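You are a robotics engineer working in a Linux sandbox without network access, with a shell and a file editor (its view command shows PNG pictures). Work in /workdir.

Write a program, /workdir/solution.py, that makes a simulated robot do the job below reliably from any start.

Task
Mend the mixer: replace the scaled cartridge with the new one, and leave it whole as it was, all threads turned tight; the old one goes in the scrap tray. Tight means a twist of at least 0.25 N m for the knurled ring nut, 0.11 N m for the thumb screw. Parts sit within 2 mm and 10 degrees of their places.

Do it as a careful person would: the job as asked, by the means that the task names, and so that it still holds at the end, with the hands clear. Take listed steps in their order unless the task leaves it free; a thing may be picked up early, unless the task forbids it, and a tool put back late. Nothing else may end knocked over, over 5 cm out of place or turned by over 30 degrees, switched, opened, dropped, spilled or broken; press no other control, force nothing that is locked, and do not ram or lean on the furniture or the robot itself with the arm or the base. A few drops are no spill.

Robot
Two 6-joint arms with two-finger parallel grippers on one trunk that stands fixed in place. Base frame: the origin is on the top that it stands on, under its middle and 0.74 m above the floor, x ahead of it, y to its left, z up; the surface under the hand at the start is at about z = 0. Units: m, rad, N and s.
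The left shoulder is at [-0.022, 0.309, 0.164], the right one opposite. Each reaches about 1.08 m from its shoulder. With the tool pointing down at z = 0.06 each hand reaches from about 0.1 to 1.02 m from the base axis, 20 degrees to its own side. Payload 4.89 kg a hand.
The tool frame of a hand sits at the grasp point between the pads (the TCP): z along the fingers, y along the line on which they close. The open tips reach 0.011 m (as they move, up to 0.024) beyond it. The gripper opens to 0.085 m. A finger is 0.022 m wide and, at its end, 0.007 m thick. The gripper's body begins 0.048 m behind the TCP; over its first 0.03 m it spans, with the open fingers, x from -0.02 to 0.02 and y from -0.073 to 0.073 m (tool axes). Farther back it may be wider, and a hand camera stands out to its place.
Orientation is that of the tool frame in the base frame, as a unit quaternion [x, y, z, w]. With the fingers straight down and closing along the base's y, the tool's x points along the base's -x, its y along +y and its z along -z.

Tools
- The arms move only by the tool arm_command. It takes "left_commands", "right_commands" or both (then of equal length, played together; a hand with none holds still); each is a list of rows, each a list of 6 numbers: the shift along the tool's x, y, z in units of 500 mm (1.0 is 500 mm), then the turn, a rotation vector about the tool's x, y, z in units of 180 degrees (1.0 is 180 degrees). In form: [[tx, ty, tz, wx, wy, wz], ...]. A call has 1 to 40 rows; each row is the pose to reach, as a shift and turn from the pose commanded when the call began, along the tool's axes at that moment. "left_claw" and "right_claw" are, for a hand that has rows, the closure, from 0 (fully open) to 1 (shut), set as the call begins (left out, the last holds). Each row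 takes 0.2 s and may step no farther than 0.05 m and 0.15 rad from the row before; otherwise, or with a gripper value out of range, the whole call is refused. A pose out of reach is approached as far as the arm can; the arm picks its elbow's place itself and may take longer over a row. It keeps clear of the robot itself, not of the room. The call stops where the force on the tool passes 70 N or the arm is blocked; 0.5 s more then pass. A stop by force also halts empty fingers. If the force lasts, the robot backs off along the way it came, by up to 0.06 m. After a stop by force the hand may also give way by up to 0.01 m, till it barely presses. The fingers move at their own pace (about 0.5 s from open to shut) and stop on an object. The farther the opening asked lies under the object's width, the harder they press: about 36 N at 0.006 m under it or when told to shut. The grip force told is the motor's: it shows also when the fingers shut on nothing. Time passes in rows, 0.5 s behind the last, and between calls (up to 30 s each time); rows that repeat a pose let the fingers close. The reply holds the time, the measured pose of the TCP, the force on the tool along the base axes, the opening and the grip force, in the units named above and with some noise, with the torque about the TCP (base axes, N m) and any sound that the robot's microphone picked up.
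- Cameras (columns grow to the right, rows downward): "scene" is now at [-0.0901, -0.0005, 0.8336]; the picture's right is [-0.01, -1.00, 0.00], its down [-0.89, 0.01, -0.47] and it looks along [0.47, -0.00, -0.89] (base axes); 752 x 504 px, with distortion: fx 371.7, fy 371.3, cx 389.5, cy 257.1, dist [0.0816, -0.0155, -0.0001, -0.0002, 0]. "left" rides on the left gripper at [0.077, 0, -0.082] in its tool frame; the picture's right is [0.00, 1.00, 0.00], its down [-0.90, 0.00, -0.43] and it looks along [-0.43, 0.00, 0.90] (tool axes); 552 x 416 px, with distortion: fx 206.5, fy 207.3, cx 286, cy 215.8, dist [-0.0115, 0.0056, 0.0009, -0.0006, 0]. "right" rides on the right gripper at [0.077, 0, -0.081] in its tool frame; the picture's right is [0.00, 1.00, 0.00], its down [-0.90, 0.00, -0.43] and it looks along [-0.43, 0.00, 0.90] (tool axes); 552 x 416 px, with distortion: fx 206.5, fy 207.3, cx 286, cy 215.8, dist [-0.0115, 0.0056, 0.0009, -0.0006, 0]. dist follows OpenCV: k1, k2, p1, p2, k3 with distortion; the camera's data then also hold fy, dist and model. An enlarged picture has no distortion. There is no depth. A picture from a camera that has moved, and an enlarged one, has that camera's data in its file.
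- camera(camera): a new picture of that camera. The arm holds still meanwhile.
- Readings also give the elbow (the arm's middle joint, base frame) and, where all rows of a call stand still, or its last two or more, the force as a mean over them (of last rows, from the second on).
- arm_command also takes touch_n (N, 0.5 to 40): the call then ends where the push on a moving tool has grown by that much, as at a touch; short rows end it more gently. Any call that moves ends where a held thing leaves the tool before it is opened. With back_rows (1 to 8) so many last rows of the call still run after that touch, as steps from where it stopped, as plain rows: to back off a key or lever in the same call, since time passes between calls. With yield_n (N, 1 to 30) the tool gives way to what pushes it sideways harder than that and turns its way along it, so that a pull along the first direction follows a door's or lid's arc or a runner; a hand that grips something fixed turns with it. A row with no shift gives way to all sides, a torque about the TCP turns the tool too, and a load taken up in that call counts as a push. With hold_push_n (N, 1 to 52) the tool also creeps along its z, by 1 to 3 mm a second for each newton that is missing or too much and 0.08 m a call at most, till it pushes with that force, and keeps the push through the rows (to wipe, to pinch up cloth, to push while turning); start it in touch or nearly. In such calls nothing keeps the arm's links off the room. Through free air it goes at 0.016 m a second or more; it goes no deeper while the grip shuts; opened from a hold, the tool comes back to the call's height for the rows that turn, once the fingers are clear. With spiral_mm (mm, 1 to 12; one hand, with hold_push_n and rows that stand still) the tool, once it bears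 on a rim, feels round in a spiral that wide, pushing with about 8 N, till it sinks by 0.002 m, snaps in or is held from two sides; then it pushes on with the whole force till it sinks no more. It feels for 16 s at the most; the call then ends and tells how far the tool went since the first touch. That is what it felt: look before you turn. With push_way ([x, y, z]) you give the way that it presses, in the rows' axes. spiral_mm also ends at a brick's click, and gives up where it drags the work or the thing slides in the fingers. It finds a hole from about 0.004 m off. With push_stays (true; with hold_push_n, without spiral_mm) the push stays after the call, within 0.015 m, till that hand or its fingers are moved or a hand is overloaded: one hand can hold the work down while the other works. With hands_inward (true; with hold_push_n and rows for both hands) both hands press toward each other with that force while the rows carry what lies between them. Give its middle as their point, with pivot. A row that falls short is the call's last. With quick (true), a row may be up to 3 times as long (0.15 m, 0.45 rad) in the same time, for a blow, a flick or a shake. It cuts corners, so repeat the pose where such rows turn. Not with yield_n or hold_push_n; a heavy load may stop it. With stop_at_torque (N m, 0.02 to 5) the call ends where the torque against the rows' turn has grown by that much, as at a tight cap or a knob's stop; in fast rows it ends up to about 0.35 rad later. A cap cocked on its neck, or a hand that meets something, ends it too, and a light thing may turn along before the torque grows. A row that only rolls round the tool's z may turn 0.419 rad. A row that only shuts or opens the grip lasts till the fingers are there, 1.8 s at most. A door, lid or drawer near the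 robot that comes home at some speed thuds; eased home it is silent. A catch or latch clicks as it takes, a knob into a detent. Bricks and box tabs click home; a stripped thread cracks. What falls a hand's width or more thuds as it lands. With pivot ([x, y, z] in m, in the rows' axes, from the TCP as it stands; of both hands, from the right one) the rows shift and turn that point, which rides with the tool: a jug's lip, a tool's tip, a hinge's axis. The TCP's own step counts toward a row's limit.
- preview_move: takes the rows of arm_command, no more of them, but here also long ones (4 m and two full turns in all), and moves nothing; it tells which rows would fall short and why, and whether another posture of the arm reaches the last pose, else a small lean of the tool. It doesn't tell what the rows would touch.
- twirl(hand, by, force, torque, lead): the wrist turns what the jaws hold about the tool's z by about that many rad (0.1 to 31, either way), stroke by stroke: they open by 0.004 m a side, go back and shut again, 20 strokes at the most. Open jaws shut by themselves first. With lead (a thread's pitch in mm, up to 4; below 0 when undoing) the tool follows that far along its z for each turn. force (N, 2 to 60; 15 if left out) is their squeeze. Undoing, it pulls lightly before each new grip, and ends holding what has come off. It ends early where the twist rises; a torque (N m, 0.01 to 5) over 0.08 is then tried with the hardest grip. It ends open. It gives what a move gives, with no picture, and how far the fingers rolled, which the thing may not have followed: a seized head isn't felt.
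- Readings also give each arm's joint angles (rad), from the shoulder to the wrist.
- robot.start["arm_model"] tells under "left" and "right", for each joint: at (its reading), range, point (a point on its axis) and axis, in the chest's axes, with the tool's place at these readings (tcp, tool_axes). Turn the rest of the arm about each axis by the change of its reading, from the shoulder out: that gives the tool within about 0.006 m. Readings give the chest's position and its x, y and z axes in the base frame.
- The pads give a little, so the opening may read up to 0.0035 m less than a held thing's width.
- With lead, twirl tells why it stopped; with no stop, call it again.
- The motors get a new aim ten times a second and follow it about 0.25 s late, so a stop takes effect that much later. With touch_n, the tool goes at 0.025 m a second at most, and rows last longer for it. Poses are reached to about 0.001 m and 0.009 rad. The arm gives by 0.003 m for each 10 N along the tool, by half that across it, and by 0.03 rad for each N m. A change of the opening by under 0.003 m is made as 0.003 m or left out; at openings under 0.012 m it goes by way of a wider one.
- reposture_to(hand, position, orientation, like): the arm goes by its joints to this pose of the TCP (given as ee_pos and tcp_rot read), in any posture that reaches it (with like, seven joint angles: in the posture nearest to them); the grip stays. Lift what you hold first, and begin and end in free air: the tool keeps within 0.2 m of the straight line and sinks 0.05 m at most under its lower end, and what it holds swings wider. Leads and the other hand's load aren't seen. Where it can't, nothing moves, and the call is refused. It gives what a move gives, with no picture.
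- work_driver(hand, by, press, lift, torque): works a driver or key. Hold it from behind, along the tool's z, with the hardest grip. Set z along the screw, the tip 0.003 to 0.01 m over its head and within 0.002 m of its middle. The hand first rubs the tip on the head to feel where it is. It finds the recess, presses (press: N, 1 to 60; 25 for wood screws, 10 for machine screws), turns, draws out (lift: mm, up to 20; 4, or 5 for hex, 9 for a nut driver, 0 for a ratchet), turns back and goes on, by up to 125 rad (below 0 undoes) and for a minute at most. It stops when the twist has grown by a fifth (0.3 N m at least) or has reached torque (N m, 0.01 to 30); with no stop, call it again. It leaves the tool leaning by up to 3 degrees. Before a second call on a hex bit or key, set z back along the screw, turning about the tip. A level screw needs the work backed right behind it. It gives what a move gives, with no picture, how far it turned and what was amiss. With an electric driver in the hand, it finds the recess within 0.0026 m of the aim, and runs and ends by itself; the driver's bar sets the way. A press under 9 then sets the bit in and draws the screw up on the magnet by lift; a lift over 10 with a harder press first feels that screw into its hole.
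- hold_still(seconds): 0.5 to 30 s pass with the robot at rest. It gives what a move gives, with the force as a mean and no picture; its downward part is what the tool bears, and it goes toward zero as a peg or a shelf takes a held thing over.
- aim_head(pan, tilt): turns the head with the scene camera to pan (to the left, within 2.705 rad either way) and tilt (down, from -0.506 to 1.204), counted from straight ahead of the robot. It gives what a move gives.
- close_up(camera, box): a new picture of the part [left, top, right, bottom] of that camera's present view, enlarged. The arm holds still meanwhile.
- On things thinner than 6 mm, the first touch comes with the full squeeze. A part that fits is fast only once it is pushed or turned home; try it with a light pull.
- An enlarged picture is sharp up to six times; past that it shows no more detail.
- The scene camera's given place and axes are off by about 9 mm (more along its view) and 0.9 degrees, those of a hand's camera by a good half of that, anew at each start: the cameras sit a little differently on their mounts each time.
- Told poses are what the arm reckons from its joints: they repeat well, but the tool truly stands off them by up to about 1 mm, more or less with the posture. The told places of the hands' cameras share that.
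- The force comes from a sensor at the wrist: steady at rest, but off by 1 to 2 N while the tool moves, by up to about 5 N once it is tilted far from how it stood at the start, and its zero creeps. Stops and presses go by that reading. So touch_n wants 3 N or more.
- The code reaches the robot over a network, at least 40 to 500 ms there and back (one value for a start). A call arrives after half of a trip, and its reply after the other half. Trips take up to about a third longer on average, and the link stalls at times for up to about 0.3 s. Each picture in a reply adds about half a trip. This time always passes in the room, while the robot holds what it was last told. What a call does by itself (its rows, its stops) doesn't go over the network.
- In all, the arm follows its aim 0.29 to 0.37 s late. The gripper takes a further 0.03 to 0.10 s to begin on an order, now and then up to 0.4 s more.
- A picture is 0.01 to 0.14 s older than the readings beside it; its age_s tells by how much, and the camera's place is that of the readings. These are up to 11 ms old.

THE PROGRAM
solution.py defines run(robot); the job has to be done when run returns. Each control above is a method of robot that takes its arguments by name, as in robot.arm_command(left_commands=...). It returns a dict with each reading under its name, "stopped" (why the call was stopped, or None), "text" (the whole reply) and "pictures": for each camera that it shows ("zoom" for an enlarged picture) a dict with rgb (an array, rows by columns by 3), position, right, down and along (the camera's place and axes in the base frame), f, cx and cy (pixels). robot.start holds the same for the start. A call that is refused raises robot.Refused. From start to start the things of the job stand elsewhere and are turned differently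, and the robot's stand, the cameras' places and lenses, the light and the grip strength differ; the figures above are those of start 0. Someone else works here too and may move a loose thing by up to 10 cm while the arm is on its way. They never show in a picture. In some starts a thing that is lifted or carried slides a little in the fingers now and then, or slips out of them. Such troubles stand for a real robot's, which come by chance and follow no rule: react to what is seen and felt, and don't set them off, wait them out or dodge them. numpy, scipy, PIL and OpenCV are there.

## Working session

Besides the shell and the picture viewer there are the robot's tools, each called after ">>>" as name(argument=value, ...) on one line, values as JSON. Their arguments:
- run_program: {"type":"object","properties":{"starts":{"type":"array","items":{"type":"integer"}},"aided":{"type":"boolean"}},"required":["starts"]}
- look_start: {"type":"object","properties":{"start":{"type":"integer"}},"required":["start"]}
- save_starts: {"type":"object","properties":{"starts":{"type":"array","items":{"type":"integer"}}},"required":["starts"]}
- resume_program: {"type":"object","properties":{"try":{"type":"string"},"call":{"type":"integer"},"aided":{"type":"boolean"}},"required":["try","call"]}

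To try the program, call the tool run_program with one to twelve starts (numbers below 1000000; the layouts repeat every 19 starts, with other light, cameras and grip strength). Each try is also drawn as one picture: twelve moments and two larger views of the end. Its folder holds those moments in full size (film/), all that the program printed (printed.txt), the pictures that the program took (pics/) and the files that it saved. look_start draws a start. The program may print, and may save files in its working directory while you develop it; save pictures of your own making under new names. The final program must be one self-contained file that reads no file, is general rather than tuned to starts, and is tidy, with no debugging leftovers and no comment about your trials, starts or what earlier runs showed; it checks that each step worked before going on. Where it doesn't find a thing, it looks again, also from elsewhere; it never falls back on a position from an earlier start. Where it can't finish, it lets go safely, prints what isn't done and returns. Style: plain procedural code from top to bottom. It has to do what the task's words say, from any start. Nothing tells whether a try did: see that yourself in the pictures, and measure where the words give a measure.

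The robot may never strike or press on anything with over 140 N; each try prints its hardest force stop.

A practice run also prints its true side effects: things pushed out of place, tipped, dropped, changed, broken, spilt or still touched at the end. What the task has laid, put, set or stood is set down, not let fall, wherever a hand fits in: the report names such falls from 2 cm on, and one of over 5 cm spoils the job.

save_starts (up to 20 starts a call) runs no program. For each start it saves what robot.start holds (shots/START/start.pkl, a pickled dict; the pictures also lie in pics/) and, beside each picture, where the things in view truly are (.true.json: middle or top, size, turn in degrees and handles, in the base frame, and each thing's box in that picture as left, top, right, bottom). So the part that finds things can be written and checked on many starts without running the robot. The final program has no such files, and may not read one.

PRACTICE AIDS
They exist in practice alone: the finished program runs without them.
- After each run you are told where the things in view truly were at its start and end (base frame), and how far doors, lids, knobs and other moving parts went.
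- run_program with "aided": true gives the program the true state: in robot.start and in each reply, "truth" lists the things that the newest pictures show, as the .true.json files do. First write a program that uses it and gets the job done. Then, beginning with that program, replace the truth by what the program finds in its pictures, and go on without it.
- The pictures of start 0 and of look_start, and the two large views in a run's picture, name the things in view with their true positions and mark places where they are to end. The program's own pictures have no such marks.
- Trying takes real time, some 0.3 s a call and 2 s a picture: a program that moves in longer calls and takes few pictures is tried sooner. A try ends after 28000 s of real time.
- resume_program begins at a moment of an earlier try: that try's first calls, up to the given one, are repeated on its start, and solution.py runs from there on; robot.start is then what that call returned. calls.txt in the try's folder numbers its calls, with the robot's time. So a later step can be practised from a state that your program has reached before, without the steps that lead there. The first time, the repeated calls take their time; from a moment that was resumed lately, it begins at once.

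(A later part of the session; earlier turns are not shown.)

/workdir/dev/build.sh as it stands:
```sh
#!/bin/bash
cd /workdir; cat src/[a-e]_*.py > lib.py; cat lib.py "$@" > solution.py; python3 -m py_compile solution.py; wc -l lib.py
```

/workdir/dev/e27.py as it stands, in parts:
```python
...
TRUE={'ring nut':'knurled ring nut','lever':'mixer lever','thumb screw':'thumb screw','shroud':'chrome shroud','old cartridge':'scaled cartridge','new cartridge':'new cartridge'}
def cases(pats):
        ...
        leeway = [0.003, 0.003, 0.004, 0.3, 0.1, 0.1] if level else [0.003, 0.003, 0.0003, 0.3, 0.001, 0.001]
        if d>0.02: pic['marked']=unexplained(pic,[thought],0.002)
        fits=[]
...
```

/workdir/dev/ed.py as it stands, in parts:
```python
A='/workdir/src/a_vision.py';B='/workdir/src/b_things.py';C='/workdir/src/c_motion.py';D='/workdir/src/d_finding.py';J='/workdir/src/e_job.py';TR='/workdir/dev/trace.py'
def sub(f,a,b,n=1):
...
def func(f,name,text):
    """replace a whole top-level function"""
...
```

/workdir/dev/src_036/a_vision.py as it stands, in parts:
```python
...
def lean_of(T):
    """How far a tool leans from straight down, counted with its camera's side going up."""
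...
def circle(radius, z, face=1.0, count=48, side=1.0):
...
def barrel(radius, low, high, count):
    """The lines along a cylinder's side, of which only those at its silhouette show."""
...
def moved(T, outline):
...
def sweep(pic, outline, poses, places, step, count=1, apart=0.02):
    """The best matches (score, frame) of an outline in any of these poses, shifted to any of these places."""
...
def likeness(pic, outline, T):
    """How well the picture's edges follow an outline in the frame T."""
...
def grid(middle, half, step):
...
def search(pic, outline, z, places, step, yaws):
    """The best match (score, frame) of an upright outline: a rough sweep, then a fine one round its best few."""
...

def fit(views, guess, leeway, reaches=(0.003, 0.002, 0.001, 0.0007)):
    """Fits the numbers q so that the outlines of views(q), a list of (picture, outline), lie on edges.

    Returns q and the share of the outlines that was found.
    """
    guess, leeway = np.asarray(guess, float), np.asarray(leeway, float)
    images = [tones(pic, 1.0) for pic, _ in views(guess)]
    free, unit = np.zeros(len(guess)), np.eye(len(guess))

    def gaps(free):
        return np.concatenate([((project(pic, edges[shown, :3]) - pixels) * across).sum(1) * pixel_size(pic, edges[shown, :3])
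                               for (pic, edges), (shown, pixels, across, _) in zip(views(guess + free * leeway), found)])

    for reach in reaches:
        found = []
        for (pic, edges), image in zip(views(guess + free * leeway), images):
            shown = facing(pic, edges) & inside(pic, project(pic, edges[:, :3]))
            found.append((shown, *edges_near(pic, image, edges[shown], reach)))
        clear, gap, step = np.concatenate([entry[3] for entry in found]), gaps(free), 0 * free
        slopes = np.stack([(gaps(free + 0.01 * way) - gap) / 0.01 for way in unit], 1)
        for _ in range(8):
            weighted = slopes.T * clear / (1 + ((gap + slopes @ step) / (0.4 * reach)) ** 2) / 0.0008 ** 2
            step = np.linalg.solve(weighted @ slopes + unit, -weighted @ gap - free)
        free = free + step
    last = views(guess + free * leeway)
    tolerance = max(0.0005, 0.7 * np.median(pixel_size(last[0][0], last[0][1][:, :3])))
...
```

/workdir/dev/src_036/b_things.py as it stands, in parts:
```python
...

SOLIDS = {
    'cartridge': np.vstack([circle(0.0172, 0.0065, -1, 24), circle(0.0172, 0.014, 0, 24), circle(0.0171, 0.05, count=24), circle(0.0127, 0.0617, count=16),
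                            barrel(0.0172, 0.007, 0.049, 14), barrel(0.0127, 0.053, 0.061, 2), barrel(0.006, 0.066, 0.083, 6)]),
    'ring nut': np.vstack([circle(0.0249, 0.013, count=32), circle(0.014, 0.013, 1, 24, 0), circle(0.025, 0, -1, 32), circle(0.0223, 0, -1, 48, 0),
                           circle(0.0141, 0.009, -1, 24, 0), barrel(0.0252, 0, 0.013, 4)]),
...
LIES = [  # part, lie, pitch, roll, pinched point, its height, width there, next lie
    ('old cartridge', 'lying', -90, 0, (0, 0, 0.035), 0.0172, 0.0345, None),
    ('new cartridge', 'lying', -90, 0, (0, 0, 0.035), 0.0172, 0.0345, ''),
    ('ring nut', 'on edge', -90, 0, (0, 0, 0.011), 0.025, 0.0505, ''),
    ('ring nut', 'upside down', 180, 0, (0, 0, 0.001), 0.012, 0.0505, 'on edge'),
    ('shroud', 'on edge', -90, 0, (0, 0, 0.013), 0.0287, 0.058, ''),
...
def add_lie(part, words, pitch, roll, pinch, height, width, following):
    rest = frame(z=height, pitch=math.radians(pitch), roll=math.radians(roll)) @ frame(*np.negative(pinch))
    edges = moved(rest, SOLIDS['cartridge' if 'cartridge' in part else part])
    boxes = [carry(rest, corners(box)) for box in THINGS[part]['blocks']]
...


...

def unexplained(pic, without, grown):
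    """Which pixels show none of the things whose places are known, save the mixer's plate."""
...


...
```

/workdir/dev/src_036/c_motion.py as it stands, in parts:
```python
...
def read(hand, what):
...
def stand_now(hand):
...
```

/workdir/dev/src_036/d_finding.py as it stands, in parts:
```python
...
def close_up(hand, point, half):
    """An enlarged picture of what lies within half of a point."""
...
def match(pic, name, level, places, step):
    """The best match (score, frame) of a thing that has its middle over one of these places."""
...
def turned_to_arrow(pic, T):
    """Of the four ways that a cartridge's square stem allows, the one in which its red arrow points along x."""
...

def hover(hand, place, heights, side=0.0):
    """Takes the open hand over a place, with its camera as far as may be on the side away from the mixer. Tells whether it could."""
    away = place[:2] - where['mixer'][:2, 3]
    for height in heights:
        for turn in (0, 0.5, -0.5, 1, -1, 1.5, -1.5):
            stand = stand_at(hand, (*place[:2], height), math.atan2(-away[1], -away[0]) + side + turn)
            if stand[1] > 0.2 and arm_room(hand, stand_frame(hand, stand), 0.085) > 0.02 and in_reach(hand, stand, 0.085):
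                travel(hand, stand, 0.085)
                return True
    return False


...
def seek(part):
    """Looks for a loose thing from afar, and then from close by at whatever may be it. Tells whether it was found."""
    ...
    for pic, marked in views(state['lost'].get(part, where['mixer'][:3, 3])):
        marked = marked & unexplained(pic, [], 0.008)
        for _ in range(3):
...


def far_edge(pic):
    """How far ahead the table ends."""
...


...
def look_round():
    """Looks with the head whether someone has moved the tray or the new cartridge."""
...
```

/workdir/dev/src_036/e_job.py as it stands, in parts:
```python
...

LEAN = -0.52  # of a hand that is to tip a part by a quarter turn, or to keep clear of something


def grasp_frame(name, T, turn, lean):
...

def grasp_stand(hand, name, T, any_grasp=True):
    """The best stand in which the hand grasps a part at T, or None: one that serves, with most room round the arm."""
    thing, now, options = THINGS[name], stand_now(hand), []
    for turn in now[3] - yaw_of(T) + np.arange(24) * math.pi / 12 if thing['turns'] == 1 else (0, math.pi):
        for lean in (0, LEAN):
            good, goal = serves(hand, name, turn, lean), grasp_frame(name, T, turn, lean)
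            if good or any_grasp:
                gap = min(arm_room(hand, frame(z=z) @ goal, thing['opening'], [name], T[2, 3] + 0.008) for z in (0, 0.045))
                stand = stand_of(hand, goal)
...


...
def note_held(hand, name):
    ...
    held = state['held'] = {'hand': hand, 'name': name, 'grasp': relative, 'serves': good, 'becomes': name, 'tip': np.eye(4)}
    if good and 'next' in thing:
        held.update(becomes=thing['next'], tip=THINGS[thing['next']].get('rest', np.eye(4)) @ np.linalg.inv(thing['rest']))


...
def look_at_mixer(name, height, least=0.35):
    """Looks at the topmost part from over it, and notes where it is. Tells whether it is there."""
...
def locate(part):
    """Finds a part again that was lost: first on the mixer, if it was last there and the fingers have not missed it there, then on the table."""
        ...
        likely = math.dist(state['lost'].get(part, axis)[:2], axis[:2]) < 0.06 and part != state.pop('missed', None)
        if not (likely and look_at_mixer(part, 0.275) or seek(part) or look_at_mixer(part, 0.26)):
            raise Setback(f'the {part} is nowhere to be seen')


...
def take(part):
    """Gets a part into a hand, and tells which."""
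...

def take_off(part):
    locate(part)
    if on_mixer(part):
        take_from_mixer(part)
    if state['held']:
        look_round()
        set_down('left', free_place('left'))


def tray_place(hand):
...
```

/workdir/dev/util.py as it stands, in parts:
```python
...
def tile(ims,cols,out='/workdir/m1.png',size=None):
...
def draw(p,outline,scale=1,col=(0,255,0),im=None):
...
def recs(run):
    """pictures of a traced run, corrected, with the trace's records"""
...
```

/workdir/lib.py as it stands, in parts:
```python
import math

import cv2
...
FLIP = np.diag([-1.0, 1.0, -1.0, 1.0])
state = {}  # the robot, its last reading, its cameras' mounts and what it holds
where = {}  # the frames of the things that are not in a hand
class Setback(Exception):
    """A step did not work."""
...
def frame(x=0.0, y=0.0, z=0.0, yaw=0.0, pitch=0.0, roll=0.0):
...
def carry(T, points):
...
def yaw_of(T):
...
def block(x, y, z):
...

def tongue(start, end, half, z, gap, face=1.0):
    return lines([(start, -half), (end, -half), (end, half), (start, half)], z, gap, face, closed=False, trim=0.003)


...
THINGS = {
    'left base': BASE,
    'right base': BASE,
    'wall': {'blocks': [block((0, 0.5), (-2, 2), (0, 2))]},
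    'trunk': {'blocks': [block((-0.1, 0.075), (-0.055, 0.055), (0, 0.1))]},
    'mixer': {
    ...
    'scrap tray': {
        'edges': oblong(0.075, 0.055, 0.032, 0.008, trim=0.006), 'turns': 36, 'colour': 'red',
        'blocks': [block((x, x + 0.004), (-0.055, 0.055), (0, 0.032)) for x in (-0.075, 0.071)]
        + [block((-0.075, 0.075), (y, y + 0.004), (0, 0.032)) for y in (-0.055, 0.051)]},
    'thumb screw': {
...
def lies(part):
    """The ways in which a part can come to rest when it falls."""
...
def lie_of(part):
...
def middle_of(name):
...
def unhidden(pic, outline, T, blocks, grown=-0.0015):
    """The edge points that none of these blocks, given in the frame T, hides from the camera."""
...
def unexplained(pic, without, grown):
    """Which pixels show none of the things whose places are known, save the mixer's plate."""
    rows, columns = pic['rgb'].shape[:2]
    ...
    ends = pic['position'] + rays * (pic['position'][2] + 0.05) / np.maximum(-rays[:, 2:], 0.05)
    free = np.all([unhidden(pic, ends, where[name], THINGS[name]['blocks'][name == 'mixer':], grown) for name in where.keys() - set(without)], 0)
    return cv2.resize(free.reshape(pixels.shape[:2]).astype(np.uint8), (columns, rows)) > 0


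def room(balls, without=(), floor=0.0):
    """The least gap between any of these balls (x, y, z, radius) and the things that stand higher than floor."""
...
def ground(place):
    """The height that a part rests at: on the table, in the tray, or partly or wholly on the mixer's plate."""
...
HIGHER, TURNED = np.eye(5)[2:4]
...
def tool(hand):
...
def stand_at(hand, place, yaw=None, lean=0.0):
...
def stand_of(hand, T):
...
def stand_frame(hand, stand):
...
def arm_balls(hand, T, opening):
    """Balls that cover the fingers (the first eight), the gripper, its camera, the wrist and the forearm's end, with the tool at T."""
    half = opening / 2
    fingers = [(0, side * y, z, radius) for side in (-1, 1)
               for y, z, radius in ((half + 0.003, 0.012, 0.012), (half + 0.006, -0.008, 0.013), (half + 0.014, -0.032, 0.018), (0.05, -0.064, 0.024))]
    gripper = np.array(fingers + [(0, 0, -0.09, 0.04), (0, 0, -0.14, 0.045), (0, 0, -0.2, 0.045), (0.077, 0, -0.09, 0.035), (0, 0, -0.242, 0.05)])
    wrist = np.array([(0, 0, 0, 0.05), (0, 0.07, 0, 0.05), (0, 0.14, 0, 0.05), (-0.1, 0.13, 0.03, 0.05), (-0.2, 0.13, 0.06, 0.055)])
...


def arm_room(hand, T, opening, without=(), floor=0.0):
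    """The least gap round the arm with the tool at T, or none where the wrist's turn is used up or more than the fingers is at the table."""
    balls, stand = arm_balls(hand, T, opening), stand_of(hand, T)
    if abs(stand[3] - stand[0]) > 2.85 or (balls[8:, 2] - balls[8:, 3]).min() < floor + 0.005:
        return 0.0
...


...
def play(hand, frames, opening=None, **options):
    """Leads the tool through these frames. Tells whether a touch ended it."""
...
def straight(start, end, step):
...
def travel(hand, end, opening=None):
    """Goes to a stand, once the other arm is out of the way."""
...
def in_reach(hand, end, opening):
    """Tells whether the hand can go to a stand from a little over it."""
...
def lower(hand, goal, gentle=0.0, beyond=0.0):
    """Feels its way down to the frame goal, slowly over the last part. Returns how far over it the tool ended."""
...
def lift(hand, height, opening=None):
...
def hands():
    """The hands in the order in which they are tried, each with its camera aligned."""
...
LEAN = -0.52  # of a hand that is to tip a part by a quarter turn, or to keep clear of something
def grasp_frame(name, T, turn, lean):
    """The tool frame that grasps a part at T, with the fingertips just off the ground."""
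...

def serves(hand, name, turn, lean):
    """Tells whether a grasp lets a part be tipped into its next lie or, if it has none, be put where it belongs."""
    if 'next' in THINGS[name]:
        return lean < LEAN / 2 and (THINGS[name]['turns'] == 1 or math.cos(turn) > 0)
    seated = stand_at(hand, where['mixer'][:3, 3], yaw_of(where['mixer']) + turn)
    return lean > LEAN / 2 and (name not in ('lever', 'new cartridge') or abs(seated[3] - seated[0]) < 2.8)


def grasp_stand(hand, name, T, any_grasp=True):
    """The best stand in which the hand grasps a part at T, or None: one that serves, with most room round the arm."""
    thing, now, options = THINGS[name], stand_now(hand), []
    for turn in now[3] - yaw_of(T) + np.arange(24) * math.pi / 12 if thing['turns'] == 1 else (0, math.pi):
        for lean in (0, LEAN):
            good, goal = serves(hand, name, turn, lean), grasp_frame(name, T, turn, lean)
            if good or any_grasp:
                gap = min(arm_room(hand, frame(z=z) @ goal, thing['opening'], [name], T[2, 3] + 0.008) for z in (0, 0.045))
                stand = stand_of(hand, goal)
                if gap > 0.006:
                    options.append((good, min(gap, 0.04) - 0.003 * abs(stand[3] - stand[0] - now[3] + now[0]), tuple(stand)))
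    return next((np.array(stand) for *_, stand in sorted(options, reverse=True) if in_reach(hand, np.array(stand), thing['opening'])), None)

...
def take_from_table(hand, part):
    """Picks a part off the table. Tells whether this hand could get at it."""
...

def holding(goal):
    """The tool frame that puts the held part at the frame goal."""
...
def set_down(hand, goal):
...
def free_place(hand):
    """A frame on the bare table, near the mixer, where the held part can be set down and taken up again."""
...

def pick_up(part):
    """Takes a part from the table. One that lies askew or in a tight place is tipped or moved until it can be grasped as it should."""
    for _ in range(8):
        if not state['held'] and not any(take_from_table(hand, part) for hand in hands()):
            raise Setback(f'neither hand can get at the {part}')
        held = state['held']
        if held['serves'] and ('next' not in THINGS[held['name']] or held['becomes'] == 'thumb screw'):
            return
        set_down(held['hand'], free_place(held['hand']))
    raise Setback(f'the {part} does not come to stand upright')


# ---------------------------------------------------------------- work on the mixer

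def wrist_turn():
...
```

View /workdir/m1.png

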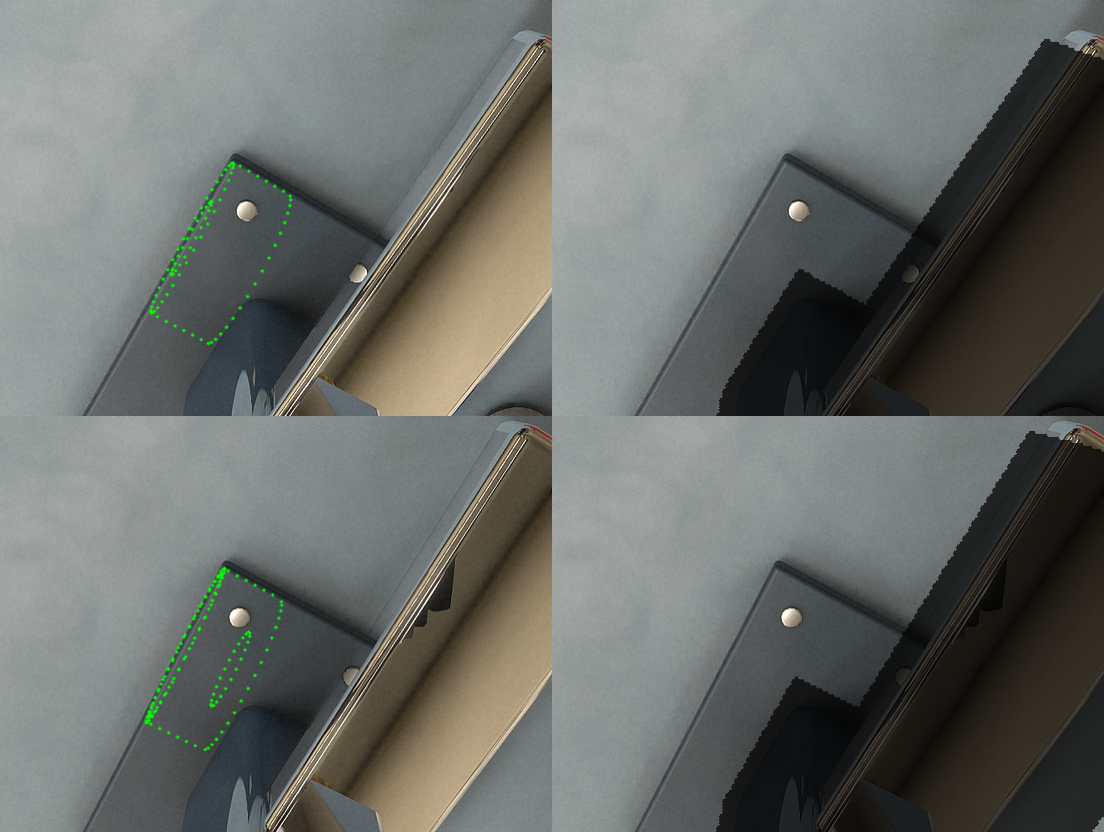

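```bash
cd /workdir && cat > /tmp/ed1.py <<'E'
import sys; sys.path.insert(0,'/workdir/dev')
from ed import *
# E: the plate's rim
sub(B,'''def tongue(''','''def rim(half_x, half_y, width, height):
    return ([block((x, x + width), (-half_y, half_y), (0, height)) for x in (-half_x, half_x - width)]
            + [block((-half_x, half_x), (y, y + width), (0, height)) for y in (-half_y, half_y - width)])


def tongue(''')
sub(B,''''turns': 36, 'colour': 'red',
        'blocks': [block((x, x + 0.004), (-0.055, 0.055), (0, 0.032)) for x in (-0.075, 0.071)]
        + [block((-0.075, 0.075), (y, y + 0.004), (0, 0.032)) for y in (-0.055, 0.051)]},''',''''blocks': rim(0.075, 0.055, 0.004, 0.032), 'turns': 36, 'colour': 'red'},''')
sub(B,'''save the mixer's plate."""''','''save the top of the mixer's plate."""''')
sub(B,'''    free = np.all([unhidden(pic, ends, where[name], THINGS[name]['blocks'][name == 'mixer':], grown) for name in where.keys() - set(without)], 0)
''','''    free = np.all([unhidden(pic, ends, where[name], THINGS[name]['blocks'][name == 'mixer':], grown) for name in where.keys() - set(without)], 0)
    free &= unhidden(pic, ends, where['mixer'], rim(0.07, 0.06, 0.002, 0.01), grown / 2)
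''')
# A: fingertips
sub(C,'''(the first eight)''','''(the first ten)''')
sub(C,'''    fingers = [(0, side * y, z, radius) for side in (-1, 1)
               for y, z, radius in ((half + 0.003, 0.012, 0.012), (half + 0.006, -0.008, 0.013), (half + 0.014, -0.032, 0.018), (0.05, -0.064, 0.024))]
''','''    finger = [(x, half + 0.0035, 0.014, 0.006) for x in (-0.006, 0.006)] + [(0, half + 0.006, -0.006, 0.013), (0, half + 0.014, -0.032, 0.018), (0, 0.05, -0.064, 0.024)]
    fingers = [(x, side * y, z, radius) for side in (-1, 1) for x, y, z, radius in finger]
''')
sub(C,'(balls[8:, 2] - balls[8:, 3])','(balls[10:, 2] - balls[10:, 3])')
E
python3 /tmp/ed1.py && dev/build.sh && cat > dev/e32.py <<'E'
# where on the table can a part be grasped (by room alone), for sets of leans
import sys; sys.path.insert(0,'/workdir/dev')
from util import *
import lib; from lib import *
r=recs('036_start140')[8]
state['bases']={'left':np.array([0.06,0.42]),'right':np.array([0.06,-0.42])}
r=[r for r in recs('036_start140') if r['n']==83][0]
where.update(r['where']); print(list(where))
rng=np.random.default_rng(0)
ax=where['mixer'][:3,3]
import collections
for name in ['ring nut','ring nut upside down','ring nut on edge','shroud','old cartridge lying','thumb screw lying','lever upside down']:
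    res=collections.Counter(); n=0
    while n<250:
        p=ax[:2]+rng.normal(0,0.1,2); T=frame(*p,0,rng.uniform(-3.14,3.14)); 
        lv=ground(middle:=carry(T,THINGS[name]['edges'][:,:3].mean(0))); T[2,3]=lv if lv in(0.01,0.004) else 0
        e=carry(T,THINGS[name]['edges'][:,:3]); 
        if room(np.c_[e,0*e[:,0]],[],T[2,3]+0.001)<0.0005: continue
        n+=1; ok=[]
        for lean in (0,LEAN,-LEAN,-2*LEAN):
            ok.append(any(min(arm_room(h,frame(z=z)@grasp_frame(name,T,turn,lean),THINGS[name]['opening'],[],T[2,3]+0.008) for z in (0,0.045,0.09))>0.003
                for h in ('left',) for turn in (np.arange(24)*math.pi/12 if THINGS[name]['turns']==1 else (0,math.pi))))
        for k in range(4): res[k]+=any(ok[:k+1])
    print(name,[round(res[k]/n,2) for k in range(4)])
E
time python3 dev/e32.py
```

```text
1415 lib.py
['leaflet', 'wall', 'scrap tray', 'mixer', 'ring nut', 'old cartridge', 'trunk', 'left base', 'right base', 'new cartridge', 'lever']
ring nut [0.72, 0.88, 0.9, 0.91]
ring nut upside down [0.68, 0.87, 0.89, 0.9]
ring nut on edge [0.42, 0.53, 0.56, 0.58]
shroud [0.69, 0.86, 0.87, 0.88]
old cartridge lying [0.52, 0.58, 0.61, 0.62]
thumb screw lying [0.39, 0.5, 0.53, 0.56]
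lever upside down [0.52, 0.61, 0.63, 0.65]
real	1m18.815s
user	1m18.719s
sys	0m0.156s
```

```bash
cd /workdir && cat > /tmp/ed2.py <<'E'
import sys; sys.path.insert(0,'/workdir/dev')
from ed import *
func(J,'serves','''
def serves(hand, name, turn, lean):
    """Tells whether a grasp lets a part be tipped into its next lie or, if it has none, be put where it belongs."""
    if 'next' in THINGS[name]:
        return lean < LEAN / 2 and (THINGS[name]['turns'] == 1 or math.cos(turn) > 0)
    seated = stand_at(hand, where['mixer'][:3, 3], yaw_of(where['mixer']) + turn)
    return abs(lean) < 0.1 and 'askew' not in name and (name not in ('lever', 'new cartridge') or abs(seated[3] - seated[0]) < 2.8)


def shaft_room(hand, T, opening, name, floor):
    """The least gap round a hand that comes straight down to T beside a part."""
    return min(arm_room(hand, frame(z=z) @ T, opening, [name], floor) for z in (0, 0.045, 0.09))
''')
sub(J,'''        for lean in (0, LEAN):
''','''        for lean in (0, LEAN, -LEAN):
''')
sub(J,'''                gap = min(arm_room(hand, frame(z=z) @ goal, thing['opening'], [name], T[2, 3] + 0.008) for z in (0, 0.045))
                stand = stand_of(hand, goal)
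                if gap > 0.006:
''','''                gap, stand = shaft_room(hand, goal, thing['opening'], name, T[2, 3] + 0.008), stand_of(hand, goal)
                if gap > 0.004:
''')
sub(J,'''def holding(goal):''','''def shoves(hand, name):
    """The ways (stand, shift) in which the shut fingers can push a part toward more room, the best first."""
    points, middle, options = carry(where[name], THINGS[name]['edges'][:, :3]), middle_of(name), []
    tips = min(points[:, 2].max() - 0.007, 0.014)
    for heading in np.arange(24) * math.pi / 12:
        way = frame(yaw=heading)[:3, 0]
        gaps = [room(np.c_[points + length * way, 0 * points[:, 0]], [name], 0.011) for length in (0, 0.02, 0.04, 0.06)]
        if min(gaps) < min(gaps[0] - 0.002, 0.005) or (middle + 0.06 * way)[0] < min(middle[0], 0.04):
            continue
        start = middle + (((points - middle) @ way).min() - 0.022) * way
        for turn, lean in itertools.product(np.arange(4) * math.pi / 2, (0, LEAN, -LEAN, -2 * LEAN)):
            T = frame(*start[:2], tips + 0.011 * abs(math.sin(lean)), heading + turn, lean) @ frame(z=0.024) @ FLIP
            length = 0
            while length < 0.075 and arm_room(hand, frame(*(length * way)) @ T, 0, [name], tips - 0.002) > 0.003:
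                length += 0.01
            if length > 0.025 and shaft_room(hand, T, 0, None, tips - 0.002) > 0.002:
                gain = room(np.array([(*(middle + (length - 0.022) * way), 0)]), [name], 0.011)
                options.append((gain + 0.2 * length - 0.005 * abs(lean), stand_of(hand, T), (length - 0.01) * way))
    return [option[1:] for option in sorted(options, key=lambda option: -option[0])]


def shove(hand, part):
    """Pushes a part out of a tight place. Tells whether this hand had a way to do so."""
    name = lie_of(part)
    stand, shift = next(((stand, shift) for stand, shift in shoves(hand, name)[:20] if in_reach(hand, stand, 0)), (None, None))
    if stand is not None:
        T = stand_frame(hand, stand)
        travel(hand, stand + 0.045 * HIGHER, 0)
        state['lost'][part] = where.pop(name)[:3, 3] + shift
        if lower(hand, T) < 0.003:
            play(hand, straight(T, frame(*shift) @ T, 0.004), touch_n=12)
            play(hand, straight(tool(hand), T, 0.01))
        lift(hand, 0.09)
    return stand is not None


def holding(goal):''')
func(J,'pick_up','''
def pick_up(part):
    """Takes a part from where it lies. One that lies amiss or in a tight place is tipped or moved until it can be grasped as it should."""
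    for _ in range(10):
        if state['held'] or any(take_from_table(hand, part) for hand in hands()):
            held = state['held']
            if held['serves'] and ('next' not in THINGS[held['name']] or held['becomes'] == 'thumb screw'):
                return
            set_down(held['hand'], free_place(held['hand']))
        elif not any(shove(hand, part) for hand in hands()):
            state['lost'][part] = where.pop(lie_of(part))[:3, 3]
            raise Setback(f'neither hand can get at the {part}')
    raise Setback(f'the {part} does not come to stand upright')
''')
sub(A,'import math\n','import itertools\nimport math\n')
E
python3 /tmp/ed2.py && dev/build.sh && cat > dev/e33.py <<'E'
# can a part that cannot be grasped be shoved until it can (by room alone)
import sys,time; sys.path.insert(0,'/workdir/dev')
from util import *
import lib; from lib import *
state['bases']={'left':np.array([0.06,0.42]),'right':np.array([0.06,-0.42])}
r=[r for r in recs('036_start140') if r['n']==83][0]
where.update(r['where']); W=dict(where)
rng=np.random.default_rng(0)
ax=where['mixer'][:3,3]
import collections
def graspable(name,T):
    return any(shaft_room(h,grasp_frame(name,T,turn,lean),THINGS[name]['opening'],name,T[2,3]+0.008)>0.004
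                for h in SIDE for lean in (0,LEAN,-LEAN) for turn in (np.arange(24)*math.pi/12 if THINGS[name]['turns']==1 else (0,math.pi)))
for name in sys.argv[1:]:
    res=collections.Counter(); n=0; bad=[]; ts=[]
    while n<60:
        where.clear(); where.update(W); where.pop(THINGS[name].get('part',name),None)
        p=ax[:2]+rng.normal(0,0.1,2); T=frame(*p,0,rng.uniform(-3.14,3.14)); 
        lv=ground(carry(T,THINGS[name]['edges'][:,:3].mean(0))); T[2,3]=lv if lv in(0.01,0.004) else 0
        e=carry(T,THINGS[name]['edges'][:,:3]); 
        if room(np.c_[e,0*e[:,0]],[],T[2,3]+0.001)<0.0005: continue
        n+=1; where[name]=T
        for k in range(5):
            if graspable(name,where[name]): res[k]+=1; break
            t0=time.time(); S=shoves('left',name) ; ts.append(time.time()-t0); S=S or shoves('right',name)
            if not S: res['none']+=1; bad.append((k,*((middle_of(name)-ax)[:2]*1000).round().astype(int).tolist())); break
            sh=S[0][1]; L=np.linalg.norm(sh); where[name]=frame(*(sh*(L-0.012)/L))@where[name]
            if ground(middle_of(name))<0.009: where[name][2,3]=0
        else: res['loop']+=1; bad.append(('loop',*((middle_of(name)-ax)[:2]*1000).round().astype(int).tolist()))
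    print(name,dict(res),round(np.mean(ts),1),bad,flush=True)
E
export OMP_NUM_THREADS=1 OPENBLAS_NUM_THREADS=1; (python3 dev/e33.py 'ring nut' 'ring nut on edge' 'thumb screw lying' > /tmp/o1 &  python3 dev/e33.py 'shroud' 'old cartridge lying' 'lever upside down' > /tmp/o2; wait); cat /tmp/o1 /tmp/o2
```

```text
1458 lib.py
ring nut {0: 56, 'loop': 3, 'none': 1} 0.4 [('loop', -20, 128), ('loop', 4, 116), ('loop', -20, 128), (2, 51, 55)]
ring nut on edge {0: 33, 1: 13, 2: 7, 'none': 5, 3: 1, 'loop': 1} 0.4 [(1, 30, 47), (2, 46, 76), (1, 15, 60), (1, 25, 45), ('loop', -34, 100), (3, 29, 69)]
thumb screw lying {1: 14, 'loop': 5, 0: 26, 'none': 10, 2: 3, 3: 2} 0.5 [('loop', 5, 108), (1, 113, -16), (1, 134, 31), (0, 58, 59), (0, 94, -13), (0, 40, 55), ('loop', 1, 130), (0, 29, 70), (0, 3, 49), ('loop', -48, -128), ('loop', 49, 118), ('loop', -5, 104), (0, 36, 68), (0, 7, 63), (3, 51, 49)]
shroud {0: 55, 2: 2, 'none': 2, 1: 1} 0.4 [(0, 130, -35), (0, 95, -38)]
old cartridge lying {1: 17, 0: 28, 'none': 4, 3: 3, 'loop': 7, 2: 1} 0.5 [(0, 120, -42), (0, 102, 81), ('loop', 0, 144), ('loop', 23, 83), (0, 102, -51), ('loop', 25, 112), ('loop', -65, 98), ('loop', -11, 98), ('loop', -8, 145), ('loop', 42, 39), (0, 125, -35)]
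lever upside down {0: 42, 2: 6, 1: 10, 'loop': 2} 0.5 [('loop', -20, 102), ('loop', 42, 112)]
```

```bash
cd /workdir && cat > /tmp/ed3.py <<'E'
import sys; sys.path.insert(0,'/workdir/dev')
from ed import *
func(J,'shaft_room','''
def shaft_room(hand, T, opening, without, floor):
    """The least gap round a hand that comes straight down to T."""
    return min(arm_room(hand, frame(z=z) @ T, opening, without, floor) for z in (0, 0.045, 0.09))


def grasps(hand, name, T, first=0.0):
    """The ways (gap, serves, stand) to grasp a part at T."""
    thing = THINGS[name]
    for turn, lean in itertools.product(first + np.arange(24) * math.pi / 12 if thing['turns'] == 1 else (0, math.pi), (0, LEAN, -LEAN)):
        goal = grasp_frame(name, T, turn, lean)
        yield shaft_room(hand, goal, thing['opening'], [name], T[2, 3] + 0.008), serves(hand, name, turn, lean), stand_of(hand, goal)
''')
func(J,'grasp_stand','''
def grasp_stand(hand, name, T, any_grasp=True):
    """The best stand in which the hand grasps a part at T, or None: one that serves, with most room round the arm."""
    now = stand_now(hand)
    options = [(good, min(gap, 0.04) - 0.003 * abs(stand[3] - stand[0] - now[3] + now[0]), tuple(stand))
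               for gap, good, stand in grasps(hand, name, T, now[3] - yaw_of(T)) if gap > 0.004 and (good or any_grasp)]
    return next((np.array(stand) for *_, stand in sorted(options, reverse=True) if in_reach(hand, np.array(stand), THINGS[name]['opening'])), None)
''')
func(J,'shoves','''
def strokes(hand, name, way):
    """The strokes (length, first tool frame) in which the shut fingers can come in behind a part and push it one way."""
    points, middle = carry(where[name], THINGS[name]['edges'][:, :3]), middle_of(name)
    start, tips = middle + (((points - middle) @ way).min() - 0.022) * way, min(points[:, 2].max() - 0.007, 0.014)
    for turn, lean in itertools.product(np.arange(4) * math.pi / 2, (0, LEAN, -LEAN, -2 * LEAN)):
        T = frame(*start[:2], tips + 0.011 * abs(math.sin(lean)), math.atan2(way[1], way[0]) + turn, lean) @ frame(z=0.024) @ FLIP
        clear = [arm_room(hand, frame(*(0.01 * k * way)) @ T, 0, [name], tips - 0.002) > 0.003 for k in range(9)]
        length = 0.01 * (np.argmin(clear + [False]) - 1)
        if length > 0.015 and min(shaft_room(hand, T @ BACK, 0, [], 0), arm_room(hand, T @ frame(z=-0.03), 0, [], tips)) > 0.002:
            yield length, T


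def shoves(hand, name):
    """The shoves (first tool frame, shift) that bring a part nearer to where it can be grasped, the best first."""
    T, options = where[name], []
    points = carry(T, THINGS[name]['edges'][:, :3])
    for way in circle(1, 0, count=24)[:, :3]:
        for length, start in sorted(strokes(hand, name, way), key=lambda stroke: 0.01 * abs(lean_of(stroke[1])) - stroke[0])[:1]:
            gaps = [room(np.c_[points + s * way, 0 * points[:, 0]], [name], 0.011) for s in np.linspace(0, length - 0.01, 4)]
            end = frame(*((length - 0.012) * way)) @ T
            if min(gaps) > min(gaps[0] - 0.002, 0.003) and end[0, 3] > min(T[0, 3], 0.04):
                gap = max(gap for other in SIDE for gap, *_ in grasps(other, name, end))
                options.append((min(gap, 0.02) + 0.5 * min(gaps[-1], 0.06) + 0.2 * length, start, length * way))
    return [option[1:] for option in sorted(options, key=lambda option: -option[0])]
''')
func(J,'shove','''
def shove(hand, part):
    """Pushes a part out of a tight place. Tells whether this hand had a way to do so."""
    name = lie_of(part)
    for T, shift in shoves(hand, name):
        if in_reach(hand, stand_of(hand, T @ BACK), 0):
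            travel(hand, stand_of(hand, T @ BACK), 0)
            state['lost'][part] = where.pop(name)[:3, 3] + shift
            if not play(hand, straight(tool(hand), T, 0.004), touch_n=5):
                play(hand, straight(T, frame(*shift) @ T, 0.004), touch_n=12)
            play(hand, straight(tool(hand), T, 0.01) + straight(T, T @ BACK, 0.02))
            return True
    return False
''')
sub(J,'''keep clear of something
''','''keep clear of something
BACK = frame(z=-0.07)  # from where a shove begins to where the hand stands before and after it
''')
sub('/workdir/dev/e33.py',"THINGS[name]['opening'],name,T","THINGS[name]['opening'],[name],T")
E
python3 /tmp/ed3.py && dev/build.sh && export OMP_NUM_THREADS=1 OPENBLAS_NUM_THREADS=1; (python3 dev/e33.py 'ring nut' 'ring nut on edge' 'thumb screw lying' > /tmp/o1 &  python3 dev/e33.py 'shroud' 'old cartridge lying' 'lever upside down' > /tmp/o2; wait); cat /tmp/o1 /tmp/o2
```

```text
1466 lib.py
ring nut {0: 56, 'loop': 2, 2: 1, 'none': 1} 5.1 [('loop', 32, 122), ('loop', 32, 121), (0, 58, -20)]
ring nut on edge {0: 33, 1: 18, 2: 3, 'none': 3, 'loop': 2, 3: 1} 2.2 [(0, 34, 40), ('loop', 60, 52), ('loop', 69, 54), (1, 25, 57), (1, 24, 32)]
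thumb screw lying {1: 22, 0: 26, 'none': 9, 2: 2, 4: 1} 2.0 [(1, 130, 30), (2, 69, 40), (2, 41, 46), (1, 45, 49), (3, 48, 42), (0, 3, 49), (3, 24, 48), (3, 18, 55), (3, 55, 40)]
shroud {0: 55, 2: 1, 3: 1, 1: 3} 5.5 []
old cartridge lying {1: 24, 0: 28, 'none': 2, 'loop': 4, 2: 2} 2.3 [(0, 120, -42), ('loop', 45, 79), ('loop', 47, 68), ('loop', -67, 132), ('loop', 8, 5), (0, 125, -35)]
lever upside down {0: 42, 1: 14, 'loop': 1, 'none': 1, 2: 2} 2.3 [('loop', 19, 70), (1, 123, -52)]
```

```bash
cd /workdir && cat > /tmp/ed4.py <<'E'
import sys; sys.path.insert(0,'/workdir/dev')
from ed import *
# ---- things
sub(B,'''SOLIDS = {
    'cartridge': np.vstack([circle(0.0172, 0.0065, -1, 24), circle(0.0172, 0.014, 0, 24), circle(0.0171, 0.05, count=24), circle(0.0127, 0.0617, count=16),
                            barrel(0.0172, 0.007, 0.049, 14), barrel(0.0127, 0.053, 0.061, 2), barrel(0.006, 0.066, 0.083, 6)]),
''','''CARTRIDGE_SOLID = np.vstack([circle(0.0172, 0.0065, -1, 24), circle(0.0172, 0.014, 0, 24), circle(0.0171, 0.05, count=24), circle(0.0127, 0.0617, count=16),
                             barrel(0.0172, 0.007, 0.049, 14), barrel(0.0127, 0.053, 0.061, 2), barrel(0.006, 0.066, 0.083, 6)])
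SOLIDS = {
    'old cartridge': CARTRIDGE_SOLID,
    'new cartridge': CARTRIDGE_SOLID,
''')
sub(B,'''SOLIDS['cartridge' if 'cartridge' in part else part])''','''SOLIDS[part])''')
func(B,'lies','''
def note_askew(part, T):
    """Notes the frame T of a round part that leans on something, as a lie made to measure."""
    pinch, width = next(entry[4::2] for entry in LIES if entry[0] == part)
    (x, y, z), low = carry(T, pinch), carry(T, SOLIDS[part][:, :3])[:, 2].min()
    add_lie(part, 'askew', -math.degrees(math.acos(T[2, 2])), 0, pinch, z - low, width, None)
    where[part + ' askew'] = frame(x, y, low, math.atan2(-T[1, 2], -T[0, 2]))


def lies(part):
    """The ways in which a part can come to rest when it falls on level ground."""
    return [name for name, thing in THINGS.items() if thing.get('part', name) == part and name not in ('thumb screw', 'lever on end', part + ' askew')]
''')
# ---- finding
func(D,'measure','''
def match_tilted(pic, part, middle, levels):
    """The best match (score, frame) of a round part at any tilt, near a place and with its lowest point at one of these levels."""
    edges, fits = SOLIDS[part], []
    for pitch in np.radians(np.arange(0, 181, 15)):
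        T = frame(pitch=-pitch) @ frame(z=-edges[:, 2].max() / 2)
        low, yaws = carry(T, edges[:, :3])[:, 2].min(), np.linspace(0, 2 * math.pi, 1 + int(32 * math.sin(pitch)), endpoint=False)
        T = sweep(pic, edges[::2], [frame(z=level - low, yaw=yaw) @ T for level in levels for yaw in yaws], grid(middle, 0.027, 0.003), 0.003)[0][1]
        for reach in (0.004, 0.002):
            T = settled(pic, edges, T, [0.003, 0.003, 0.003, 0.001, 0.15, 0.15], reach)
        fits.append((likeness(pic, edges, T), T))
    return max(fits, key=lambda entry: entry[0])


def measure(hand, part, wary=False):
    """Measures where and how a part lies near where it is thought to be, warily apart from other things. Tells whether it is there."""
    thought = lie_of(part)
    middle, fits = middle_of(thought), []
    pic, level = close_up(hand, middle, 0.085 if part == 'lever' else 0.07), ground(middle)
    del where[thought]
    if wary:
        pic['marked'] = unexplained(pic, 0.002)
    leeway = [0.003, 0.003, 0.004, 0.3, 0.1, 0.1] if level else [0.003, 0.003, 0.0003, 0.3, 0.001, 0.001]
    for name in lies(part):
        edges = THINGS[name]['edges']
        T = match(pic, name, level, grid(middle, 0.027, 0.003), 0.003)[1]
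        if name.endswith('cartridge'):
            T = search(pic, edges, level, grid(T[:2, 3], 0.003, 0.003), 0.003, np.radians(np.arange(0, 90, 6)))[1]
        T = settled(pic, edges, T, leeway, 0.002)
        fits.append((likeness(pic, edges, T) + 0.02 * (name == thought) + 0.03 * name.endswith('upside down'), name, T))
    score, name, T = max(fits, key=lambda entry: entry[0])
    tilted = match_tilted(pic, part, middle, [level]) if wary and 0.15 < score < 0.5 and part != 'lever' else (0, None)
    if tilted[0] > max(score + 0.08, 0.4):
        note_askew(part, tilted[1])
    elif score > 0.38:
        where[name] = turned_to_arrow(pic, T) if name.endswith('cartridge') else T
    else:
        state['lost'][part] = middle
        return False
    name = lie_of(part)
    where['wall'][0, 3] = max(where['wall'][0, 3], carry(where[name], THINGS[name]['edges'][:, :3])[:, 0].max())
    return True
''')
sub(A,'''def fit(views''','''def settled(pic, outline, T, leeway, reach):
    """The frame near T in which an outline lies best on the picture's edges."""
    return T @ frame(*fit(lambda q: [(pic, moved(T @ frame(*q), outline))], [0] * 6, leeway, (reach, 0.0015, 0.001, 0.0007, 0.0005))[0])


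def fit(views''')
s=open(A).read(); i=s.index('def settled('); j=s.index('def fit(views'); s=s[:i]+s[j:].rstrip('\n')+'\n\n\n'+s[i:j].rstrip('\n')+'\n'; open(A,'w').write(s)
sub(B,'def unexplained(pic, without, grown):','def unexplained(pic, grown):')
sub(B,'grown) for name in where.keys() - set(without)], 0)','grown) for name in where], 0)')
sub(D,'unexplained(pic, [], 0.008)','unexplained(pic, 0.008)')
func(D,'hover','''
def hover(hand, place, heights, side=0.0):
    """Takes the open hand over a place or beside it, with its camera as far as may be on the side away from the mixer. Tells whether it could."""
    away = place[:2] - where['mixer'][:2, 3]
    for offset, height, turn in itertools.product([(0, 0), *circle(0.07, 0, count=8)[:, :2]], heights, (0, 0.5, -0.5, 1, -1, 1.5, -1.5)):
        stand = stand_at(hand, (*(place[:2] + offset), height), math.atan2(-away[1], -away[0]) + side + turn)
        if 0.2 < stand[1] < 0.95 and arm_room(hand, stand_frame(hand, stand), 0.085) > 0.02 and in_reach(hand, stand, 0.085):
            travel(hand, stand, 0.085)
            return True
    return False
''')
sub(D,'''def far_edge(''','''def seek_perched(part):
    """Looks whether a round part has stayed hanging on the mixer's top or lying on its spout. Tells whether it was found."""
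    for along, levels, side in ((0, (0.155, 0.165, 0.175), 0), (0, (0.155, 0.165, 0.175), math.pi), (0.06, (0.13,), 0), (0.11, (0.13,), 0)):
        place = carry(where['mixer'], (along, 0, levels[0] + 0.02))
        if part != 'lever' and hover('left', place, (0.28, 0.31), side):
            score, T = match_tilted(close_up('left', place, 0.06), part, place, levels)
            if score > 0.4:
                note_askew(part, T)
                return True
    return False


def far_edge(''')
# ---- job
sub(J,'''or seek(part) or look_at_mixer(part, 0.26)):''','''or seek(part) or look_at_mixer(part, 0.26) or seek_perched(part)):''')
sub(J,'''    if good and 'next' in thing:
''','''    if 'askew' in name:
        held['becomes'] = lies(thing['part'])[0]
    if good and 'next' in thing:
''')
func(J,'take_off','''
def take_off(part):
    locate(part)
    if not state['held'] and where[lie_of(part)][2, 3] > 0.1:
        take(part)
    if state['held']:
        look_round()
        set_down(state['held']['hand'], free_place(state['held']['hand']))
''')
E
python3 /tmp/ed4.py && sed -i 's/unexplained(pic,\[thought\],0.002)/(where.pop(thought),unexplained(pic,0.002))[1]/' dev/e27.py && dev/build.sh && tail -8 src/a_vision.py && grep -n "unexplained" src/*.py
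```

```text
1513 lib.py
    last = views(guess + free * leeway)
    tolerance = max(0.0005, 0.7 * np.median(pixel_size(last[0][0], last[0][1][:, :3])))
    return guess + free * leeway, (clear * (abs(gaps(free)) < tolerance)).sum() / sum(facing(*view).sum() for view in last)


def settled(pic, outline, T, leeway, reach):
    """The frame near T in which an outline lies best on the picture's edges."""
    return T @ frame(*fit(lambda q: [(pic, moved(T @ frame(*q), outline))], [0] * 6, leeway, (reach, 0.0015, 0.001, 0.0007, 0.0005))[0])
src/b_things.py:156:def unexplained(pic, grown):
src/d_finding.py:144:        pic['marked'] = unexplained(pic, 0.002)
src/d_finding.py:233:        marked = marked & unexplained(pic, 0.008)
```

```bash
cd /workdir && cat > dev/e34.py <<'E'
import sys,os,time,pickle; sys.path.insert(0,'/workdir/dev')
from e27 import *
_mt=lib.match_tilted; _lk=lib.likeness; LOG=[]
def mt(*a):
    lib.likeness=_lk; r=_mt(*a); LOG.append(('tilted',round(r[0],2),round(math.degrees(math.acos(r[1][2,2]))))); return r
lib.match_tilted=mt
out=[]
for k,(run,r,part,thought,middle,t,d) in enumerate(cases(['03[3-5]*','036_start140'])):
    if k%2!=int(sys.argv[1]): continue
    odd=t and d<0.04 and min(abs(t['tilt']-x) for x in (0,90,180,59))>8
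    if run.startswith('036'):
        if part!='shroud': continue
    elif d<0.02 and not odd: continue
    lib.close_up=lambda *a: dict(r['pic']); state['lost']={}; LOG.clear()
    def lk(*a):
        s=_lk(*a); LOG.append(round(s,2)); return s
    lib.likeness=lk
    t0=time.time(); ok=measure('left',part,True); n=lie_of(part)
    print(run[:3]+run[9:],r['n'],part,'d=%.3f'%d,t and (t['centre'][2],t['tilt']),'->',n,[float(x) if not isinstance(x,tuple) else (float(x[1]),x[2]) for x in LOG],round(time.time()-t0,1),flush=True)
E
export OMP_NUM_THREADS=1 OPENBLAS_NUM_THREADS=1; (python3 dev/e34.py 0 > /tmp/o1 &  python3 dev/e34.py 1 > /tmp/o2; wait); sort /tmp/o1 /tmp/o2 | cut -c1-150
```

```text
033109 181 lever d=0.054 (0.066, 90) -> None [0.18, 0.14, 0.2, 0.19, 0.23] 3.1
033109 184 lever d=0.024 (0.066, 90) -> None [0.2, 0.19, 0.22, 0.31, 0.29] 3.2
033109 187 lever d=0.030 (0.026, 168) -> None [0.35, 0.28, 0.31, 0.21, 0.22] 2.6
033109 190 lever d=0.050 (0.026, 168) -> None [0.32, 0.22, 0.28, 0.3, 0.3] 3.2
033109 193 lever d=0.033 (0.026, 168) -> lever [0.36, 0.3, 0.28, 0.33, 0.34] 2.3
033109 196 lever d=0.025 (0.026, 168) -> lever on its left [0.41, 0.28, 0.29, 0.4, 0.4] 3.2
033109 201 lever d=0.033 (0.026, 168) -> lever on its screw [0.35, 0.26, 0.39, 0.29, 0.26] 2.3
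033109 204 lever d=0.033 (0.026, 168) -> lever on its right [0.33, 0.34, 0.3, 0.38, 0.49] 3.1
033109 207 lever d=0.033 (0.026, 168) -> lever on its screw [0.38, 0.25, 0.41, 0.33, 0.32] 2.4
033109 215 lever d=0.713 (0.026, 168) -> lever on its left [0.27, 0.25, 0.19, 0.36, 0.28] 3.2
033109 219 lever d=0.739 (0.026, 168) -> None [0.18, 0.14, 0.12, 0.19, 0.24] 2.4
033109 226 lever d=0.008 (0.026, 168) -> lever upside down [0.49, 0.59, 0.54, 0.36, 0.34] 2.3
033109 229 lever d=0.025 (0.026, 168) -> None [0.3, 0.23, 0.24, 0.22, 0.24] 2.4
034115 141 ring nut d=0.102 (0.006, 0) -> None [0.04, 0.15, 0.05, (0.13, 70)] 5.5
035125 105 shroud d=0.198 (0.03, 114) -> None [0.08, 0.24, 0.06, (0.35, 76)] 5.8
035125 108 shroud d=0.228 (0.03, 114) -> None [0.1, 0.22, 0.12, (0.23, 105)] 7.6
035125 81 shroud d=0.014 (0.03, 114) -> None [0.12, 0.24, 0.1, (0.3, 67)] 5.7
035125 84 shroud d=0.037 (0.03, 114) -> None [0.13, 0.32, 0.09, (0.28, 113)] 8.0
035125 87 shroud d=0.019 (0.03, 114) -> None [0.19, 0.17, 0.11, (0.22, 74)] 7.8
035125 93 shroud d=0.370 (0.03, 114) -> None [0.07, 0.13, 0.06, (0.31, 100)] 6.8
035125 96 shroud d=0.355 (0.03, 114) -> None [0.07, 0.17, 0.06, (0.35, 99)] 7.5
035125 99 shroud d=0.340 (0.03, 114) -> None [0.06, 0.18, 0.05, (0.32, 86)] 7.5
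035128 112 shroud d=1.000 (0.162, 0) -> None [0.02, 0.03, 0.03] 1.3
035128 115 shroud d=1.000 (0.162, 0) -> None [0.03, -0.02, 0.03] 1.2
035128 118 shroud d=1.000 (0.162, 0) -> None [0.01, 0.07, 0.01] 1.2
035128 125 shroud d=1.000 (0.162, 0) -> None [0.01, 0.02, 0.0] 1.2
035128 128 shroud d=1.000 (0.162, 0) -> None [0.01, 0.03, 0.02] 1.2
035128 131 shroud d=1.000 (0.162, 0) -> None [0.01, 0.02, 0.01] 1.2
035128 137 shroud d=1.000 (0.162, 0) -> None [0.08, 0.06, 0.05] 1.3
035128 140 shroud d=1.000 (0.162, 0) -> None [0.1, 0.26, 0.08, (0.18, 93)] 6.4
035128 143 shroud d=1.000 (0.162, 0) -> None [0.08, 0.08, 0.06] 1.2
035128 149 shroud d=1.000 (0.162, 0) -> None [0.02, 0.02, 0.01] 1.5
035128 152 shroud d=1.000 (0.162, 0) -> None [0.02, 0.02, 0.02] 1.2
035128 155 shroud d=1.000 (0.162, 0) -> None [0.05, 0.22, 0.05, (0.33, 94)] 6.5
035128 161 shroud d=1.000 (0.162, 0) -> None [0.11, 0.29, 0.1, (0.38, 99)] 6.6
036140 111 shroud d=1.000 None -> None [0.0, 0.04, 0.02] 2.0
036140 114 shroud d=1.000 None -> None [0.01, 0.06, 0.01] 1.3
036140 117 shroud d=1.000 None -> None [0.04, 0.06, 0.06] 1.5
036140 124 shroud d=1.000 None -> None [0.12, 0.2, 0.13, (0.15, 61)] 6.7
036140 127 shroud d=1.000 None -> None [0.13, 0.24, 0.12, (0.24, 93)] 7.8
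036140 130 shroud d=1.000 None -> None [0.05, 0.21, 0.05, (0.15, 86)] 6.2
036140 136 shroud d=1.000 None -> None [0.04, 0.04, 0.07] 1.5
036140 237 shroud d=1.000 None -> None [0.05, 0.07, 0.06] 1.5
036140 258 shroud d=1.000 None -> None [0.01, 0.04, 0.01] 1.3
036140 261 shroud d=1.000 None -> None [0.06, 0.09, 0.07] 1.4
036140 267 shroud d=1.000 None -> shroud askew [0.13, 0.23, 0.13, (0.5, 74)] 6.2
036140 270 shroud d=1.000 None -> shroud askew [0.09, 0.24, 0.11, (0.48, 77)] 8.0
036140 273 shroud d=1.000 None -> shroud askew [0.07, 0.24, 0.05, (0.5, 73)] 6.1
036140 279 shroud d=1.000 None -> None [0.04, 0.12, 0.06] 1.4
036140 282 shroud d=1.000 None -> None [0.03, 0.11, 0.07] 1.2
036140 301 shroud d=1.000 None -> None [0.0, 0.0, 0.0] 1.5
036140 309 shroud d=1.000 None -> None [0.02, 0.02, 0.02] 1.2
036140 312 shroud d=1.000 None -> None [0.06, 0.06, 0.05] 1.5
036140 315 shroud d=1.000 None -> None [0.06, 0.12, 0.06] 1.2
036140 337 shroud d=1.000 None -> None [0.04, 0.11, 0.06] 1.4
```

```bash
cd /workdir && cat > dev/e35.py <<'E'
import sys,os,time,pickle; sys.path.insert(0,'/workdir/dev')
from e27 import *
ims=[]
for a in sys.argv[1:]:
    run,n,part=a.split(':'); r={r['n']:r for r in recs(run)}[int(n)]; pic=dict(r['pic']); t=r['true'].get(TRUE[part])
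    where.clear(); where.update(r['where'])
    top=r['caller'][0]=='measure_on_mixer'
    middle=where['mixer'][:3,3] if top else middle_of(lie_of(part)); where.pop(lie_of(part),None)
    m=unexplained(pic,0.002)
    if not top: pic['marked']=m
    s,T=match_tilted(pic,part,middle,(0.155,0.165,0.175) if top else (ground(middle),))
    print(a,round(s,2),carry(T,(0,0,SOLIDS[part][:,2].max()/2)).round(4),round(math.degrees(math.acos(T[2,2]))),t and (t['centre'],t['tilt']))
    ims.append(draw(dict(pic,rgb=(pic['rgb']*(0.55+0.45*(m|top)[...,None])).astype(np.uint8)),moved(T,SOLIDS[part])))
tile(ims,3,size=(480,362))
E
python3 dev/e35.py 035_start125:81:shroud 035_start125:84:shroud 035_start125:87:shroud 036_start140:267:shroud 035_start128:161:shroud 035_start125:96:shroud
```

```text
035_start125:81:shroud 0.3 [ 0.1555 -0.116   0.0292] 67 ([0.153, -0.116, 0.03], 114)
035_start125:84:shroud 0.28 [ 0.1521 -0.1159  0.0286] 113 ([0.153, -0.116, 0.03], 114)
035_start125:87:shroud 0.22 [ 0.1599 -0.0929  0.0298] 74 ([0.153, -0.116, 0.03], 114)
036_start140:267:shroud 0.5 [0.3588 0.0511 0.0392] 74 None
035_start128:161:shroud 0.38 [ 0.2626 -0.1559  0.0415] 99 ([0.245, -0.08, 0.162], 0)
035_start125:96:shroud 0.35 [-0.0983  0.1849  0.0311] 99 ([0.153, -0.116, 0.03], 114)
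```

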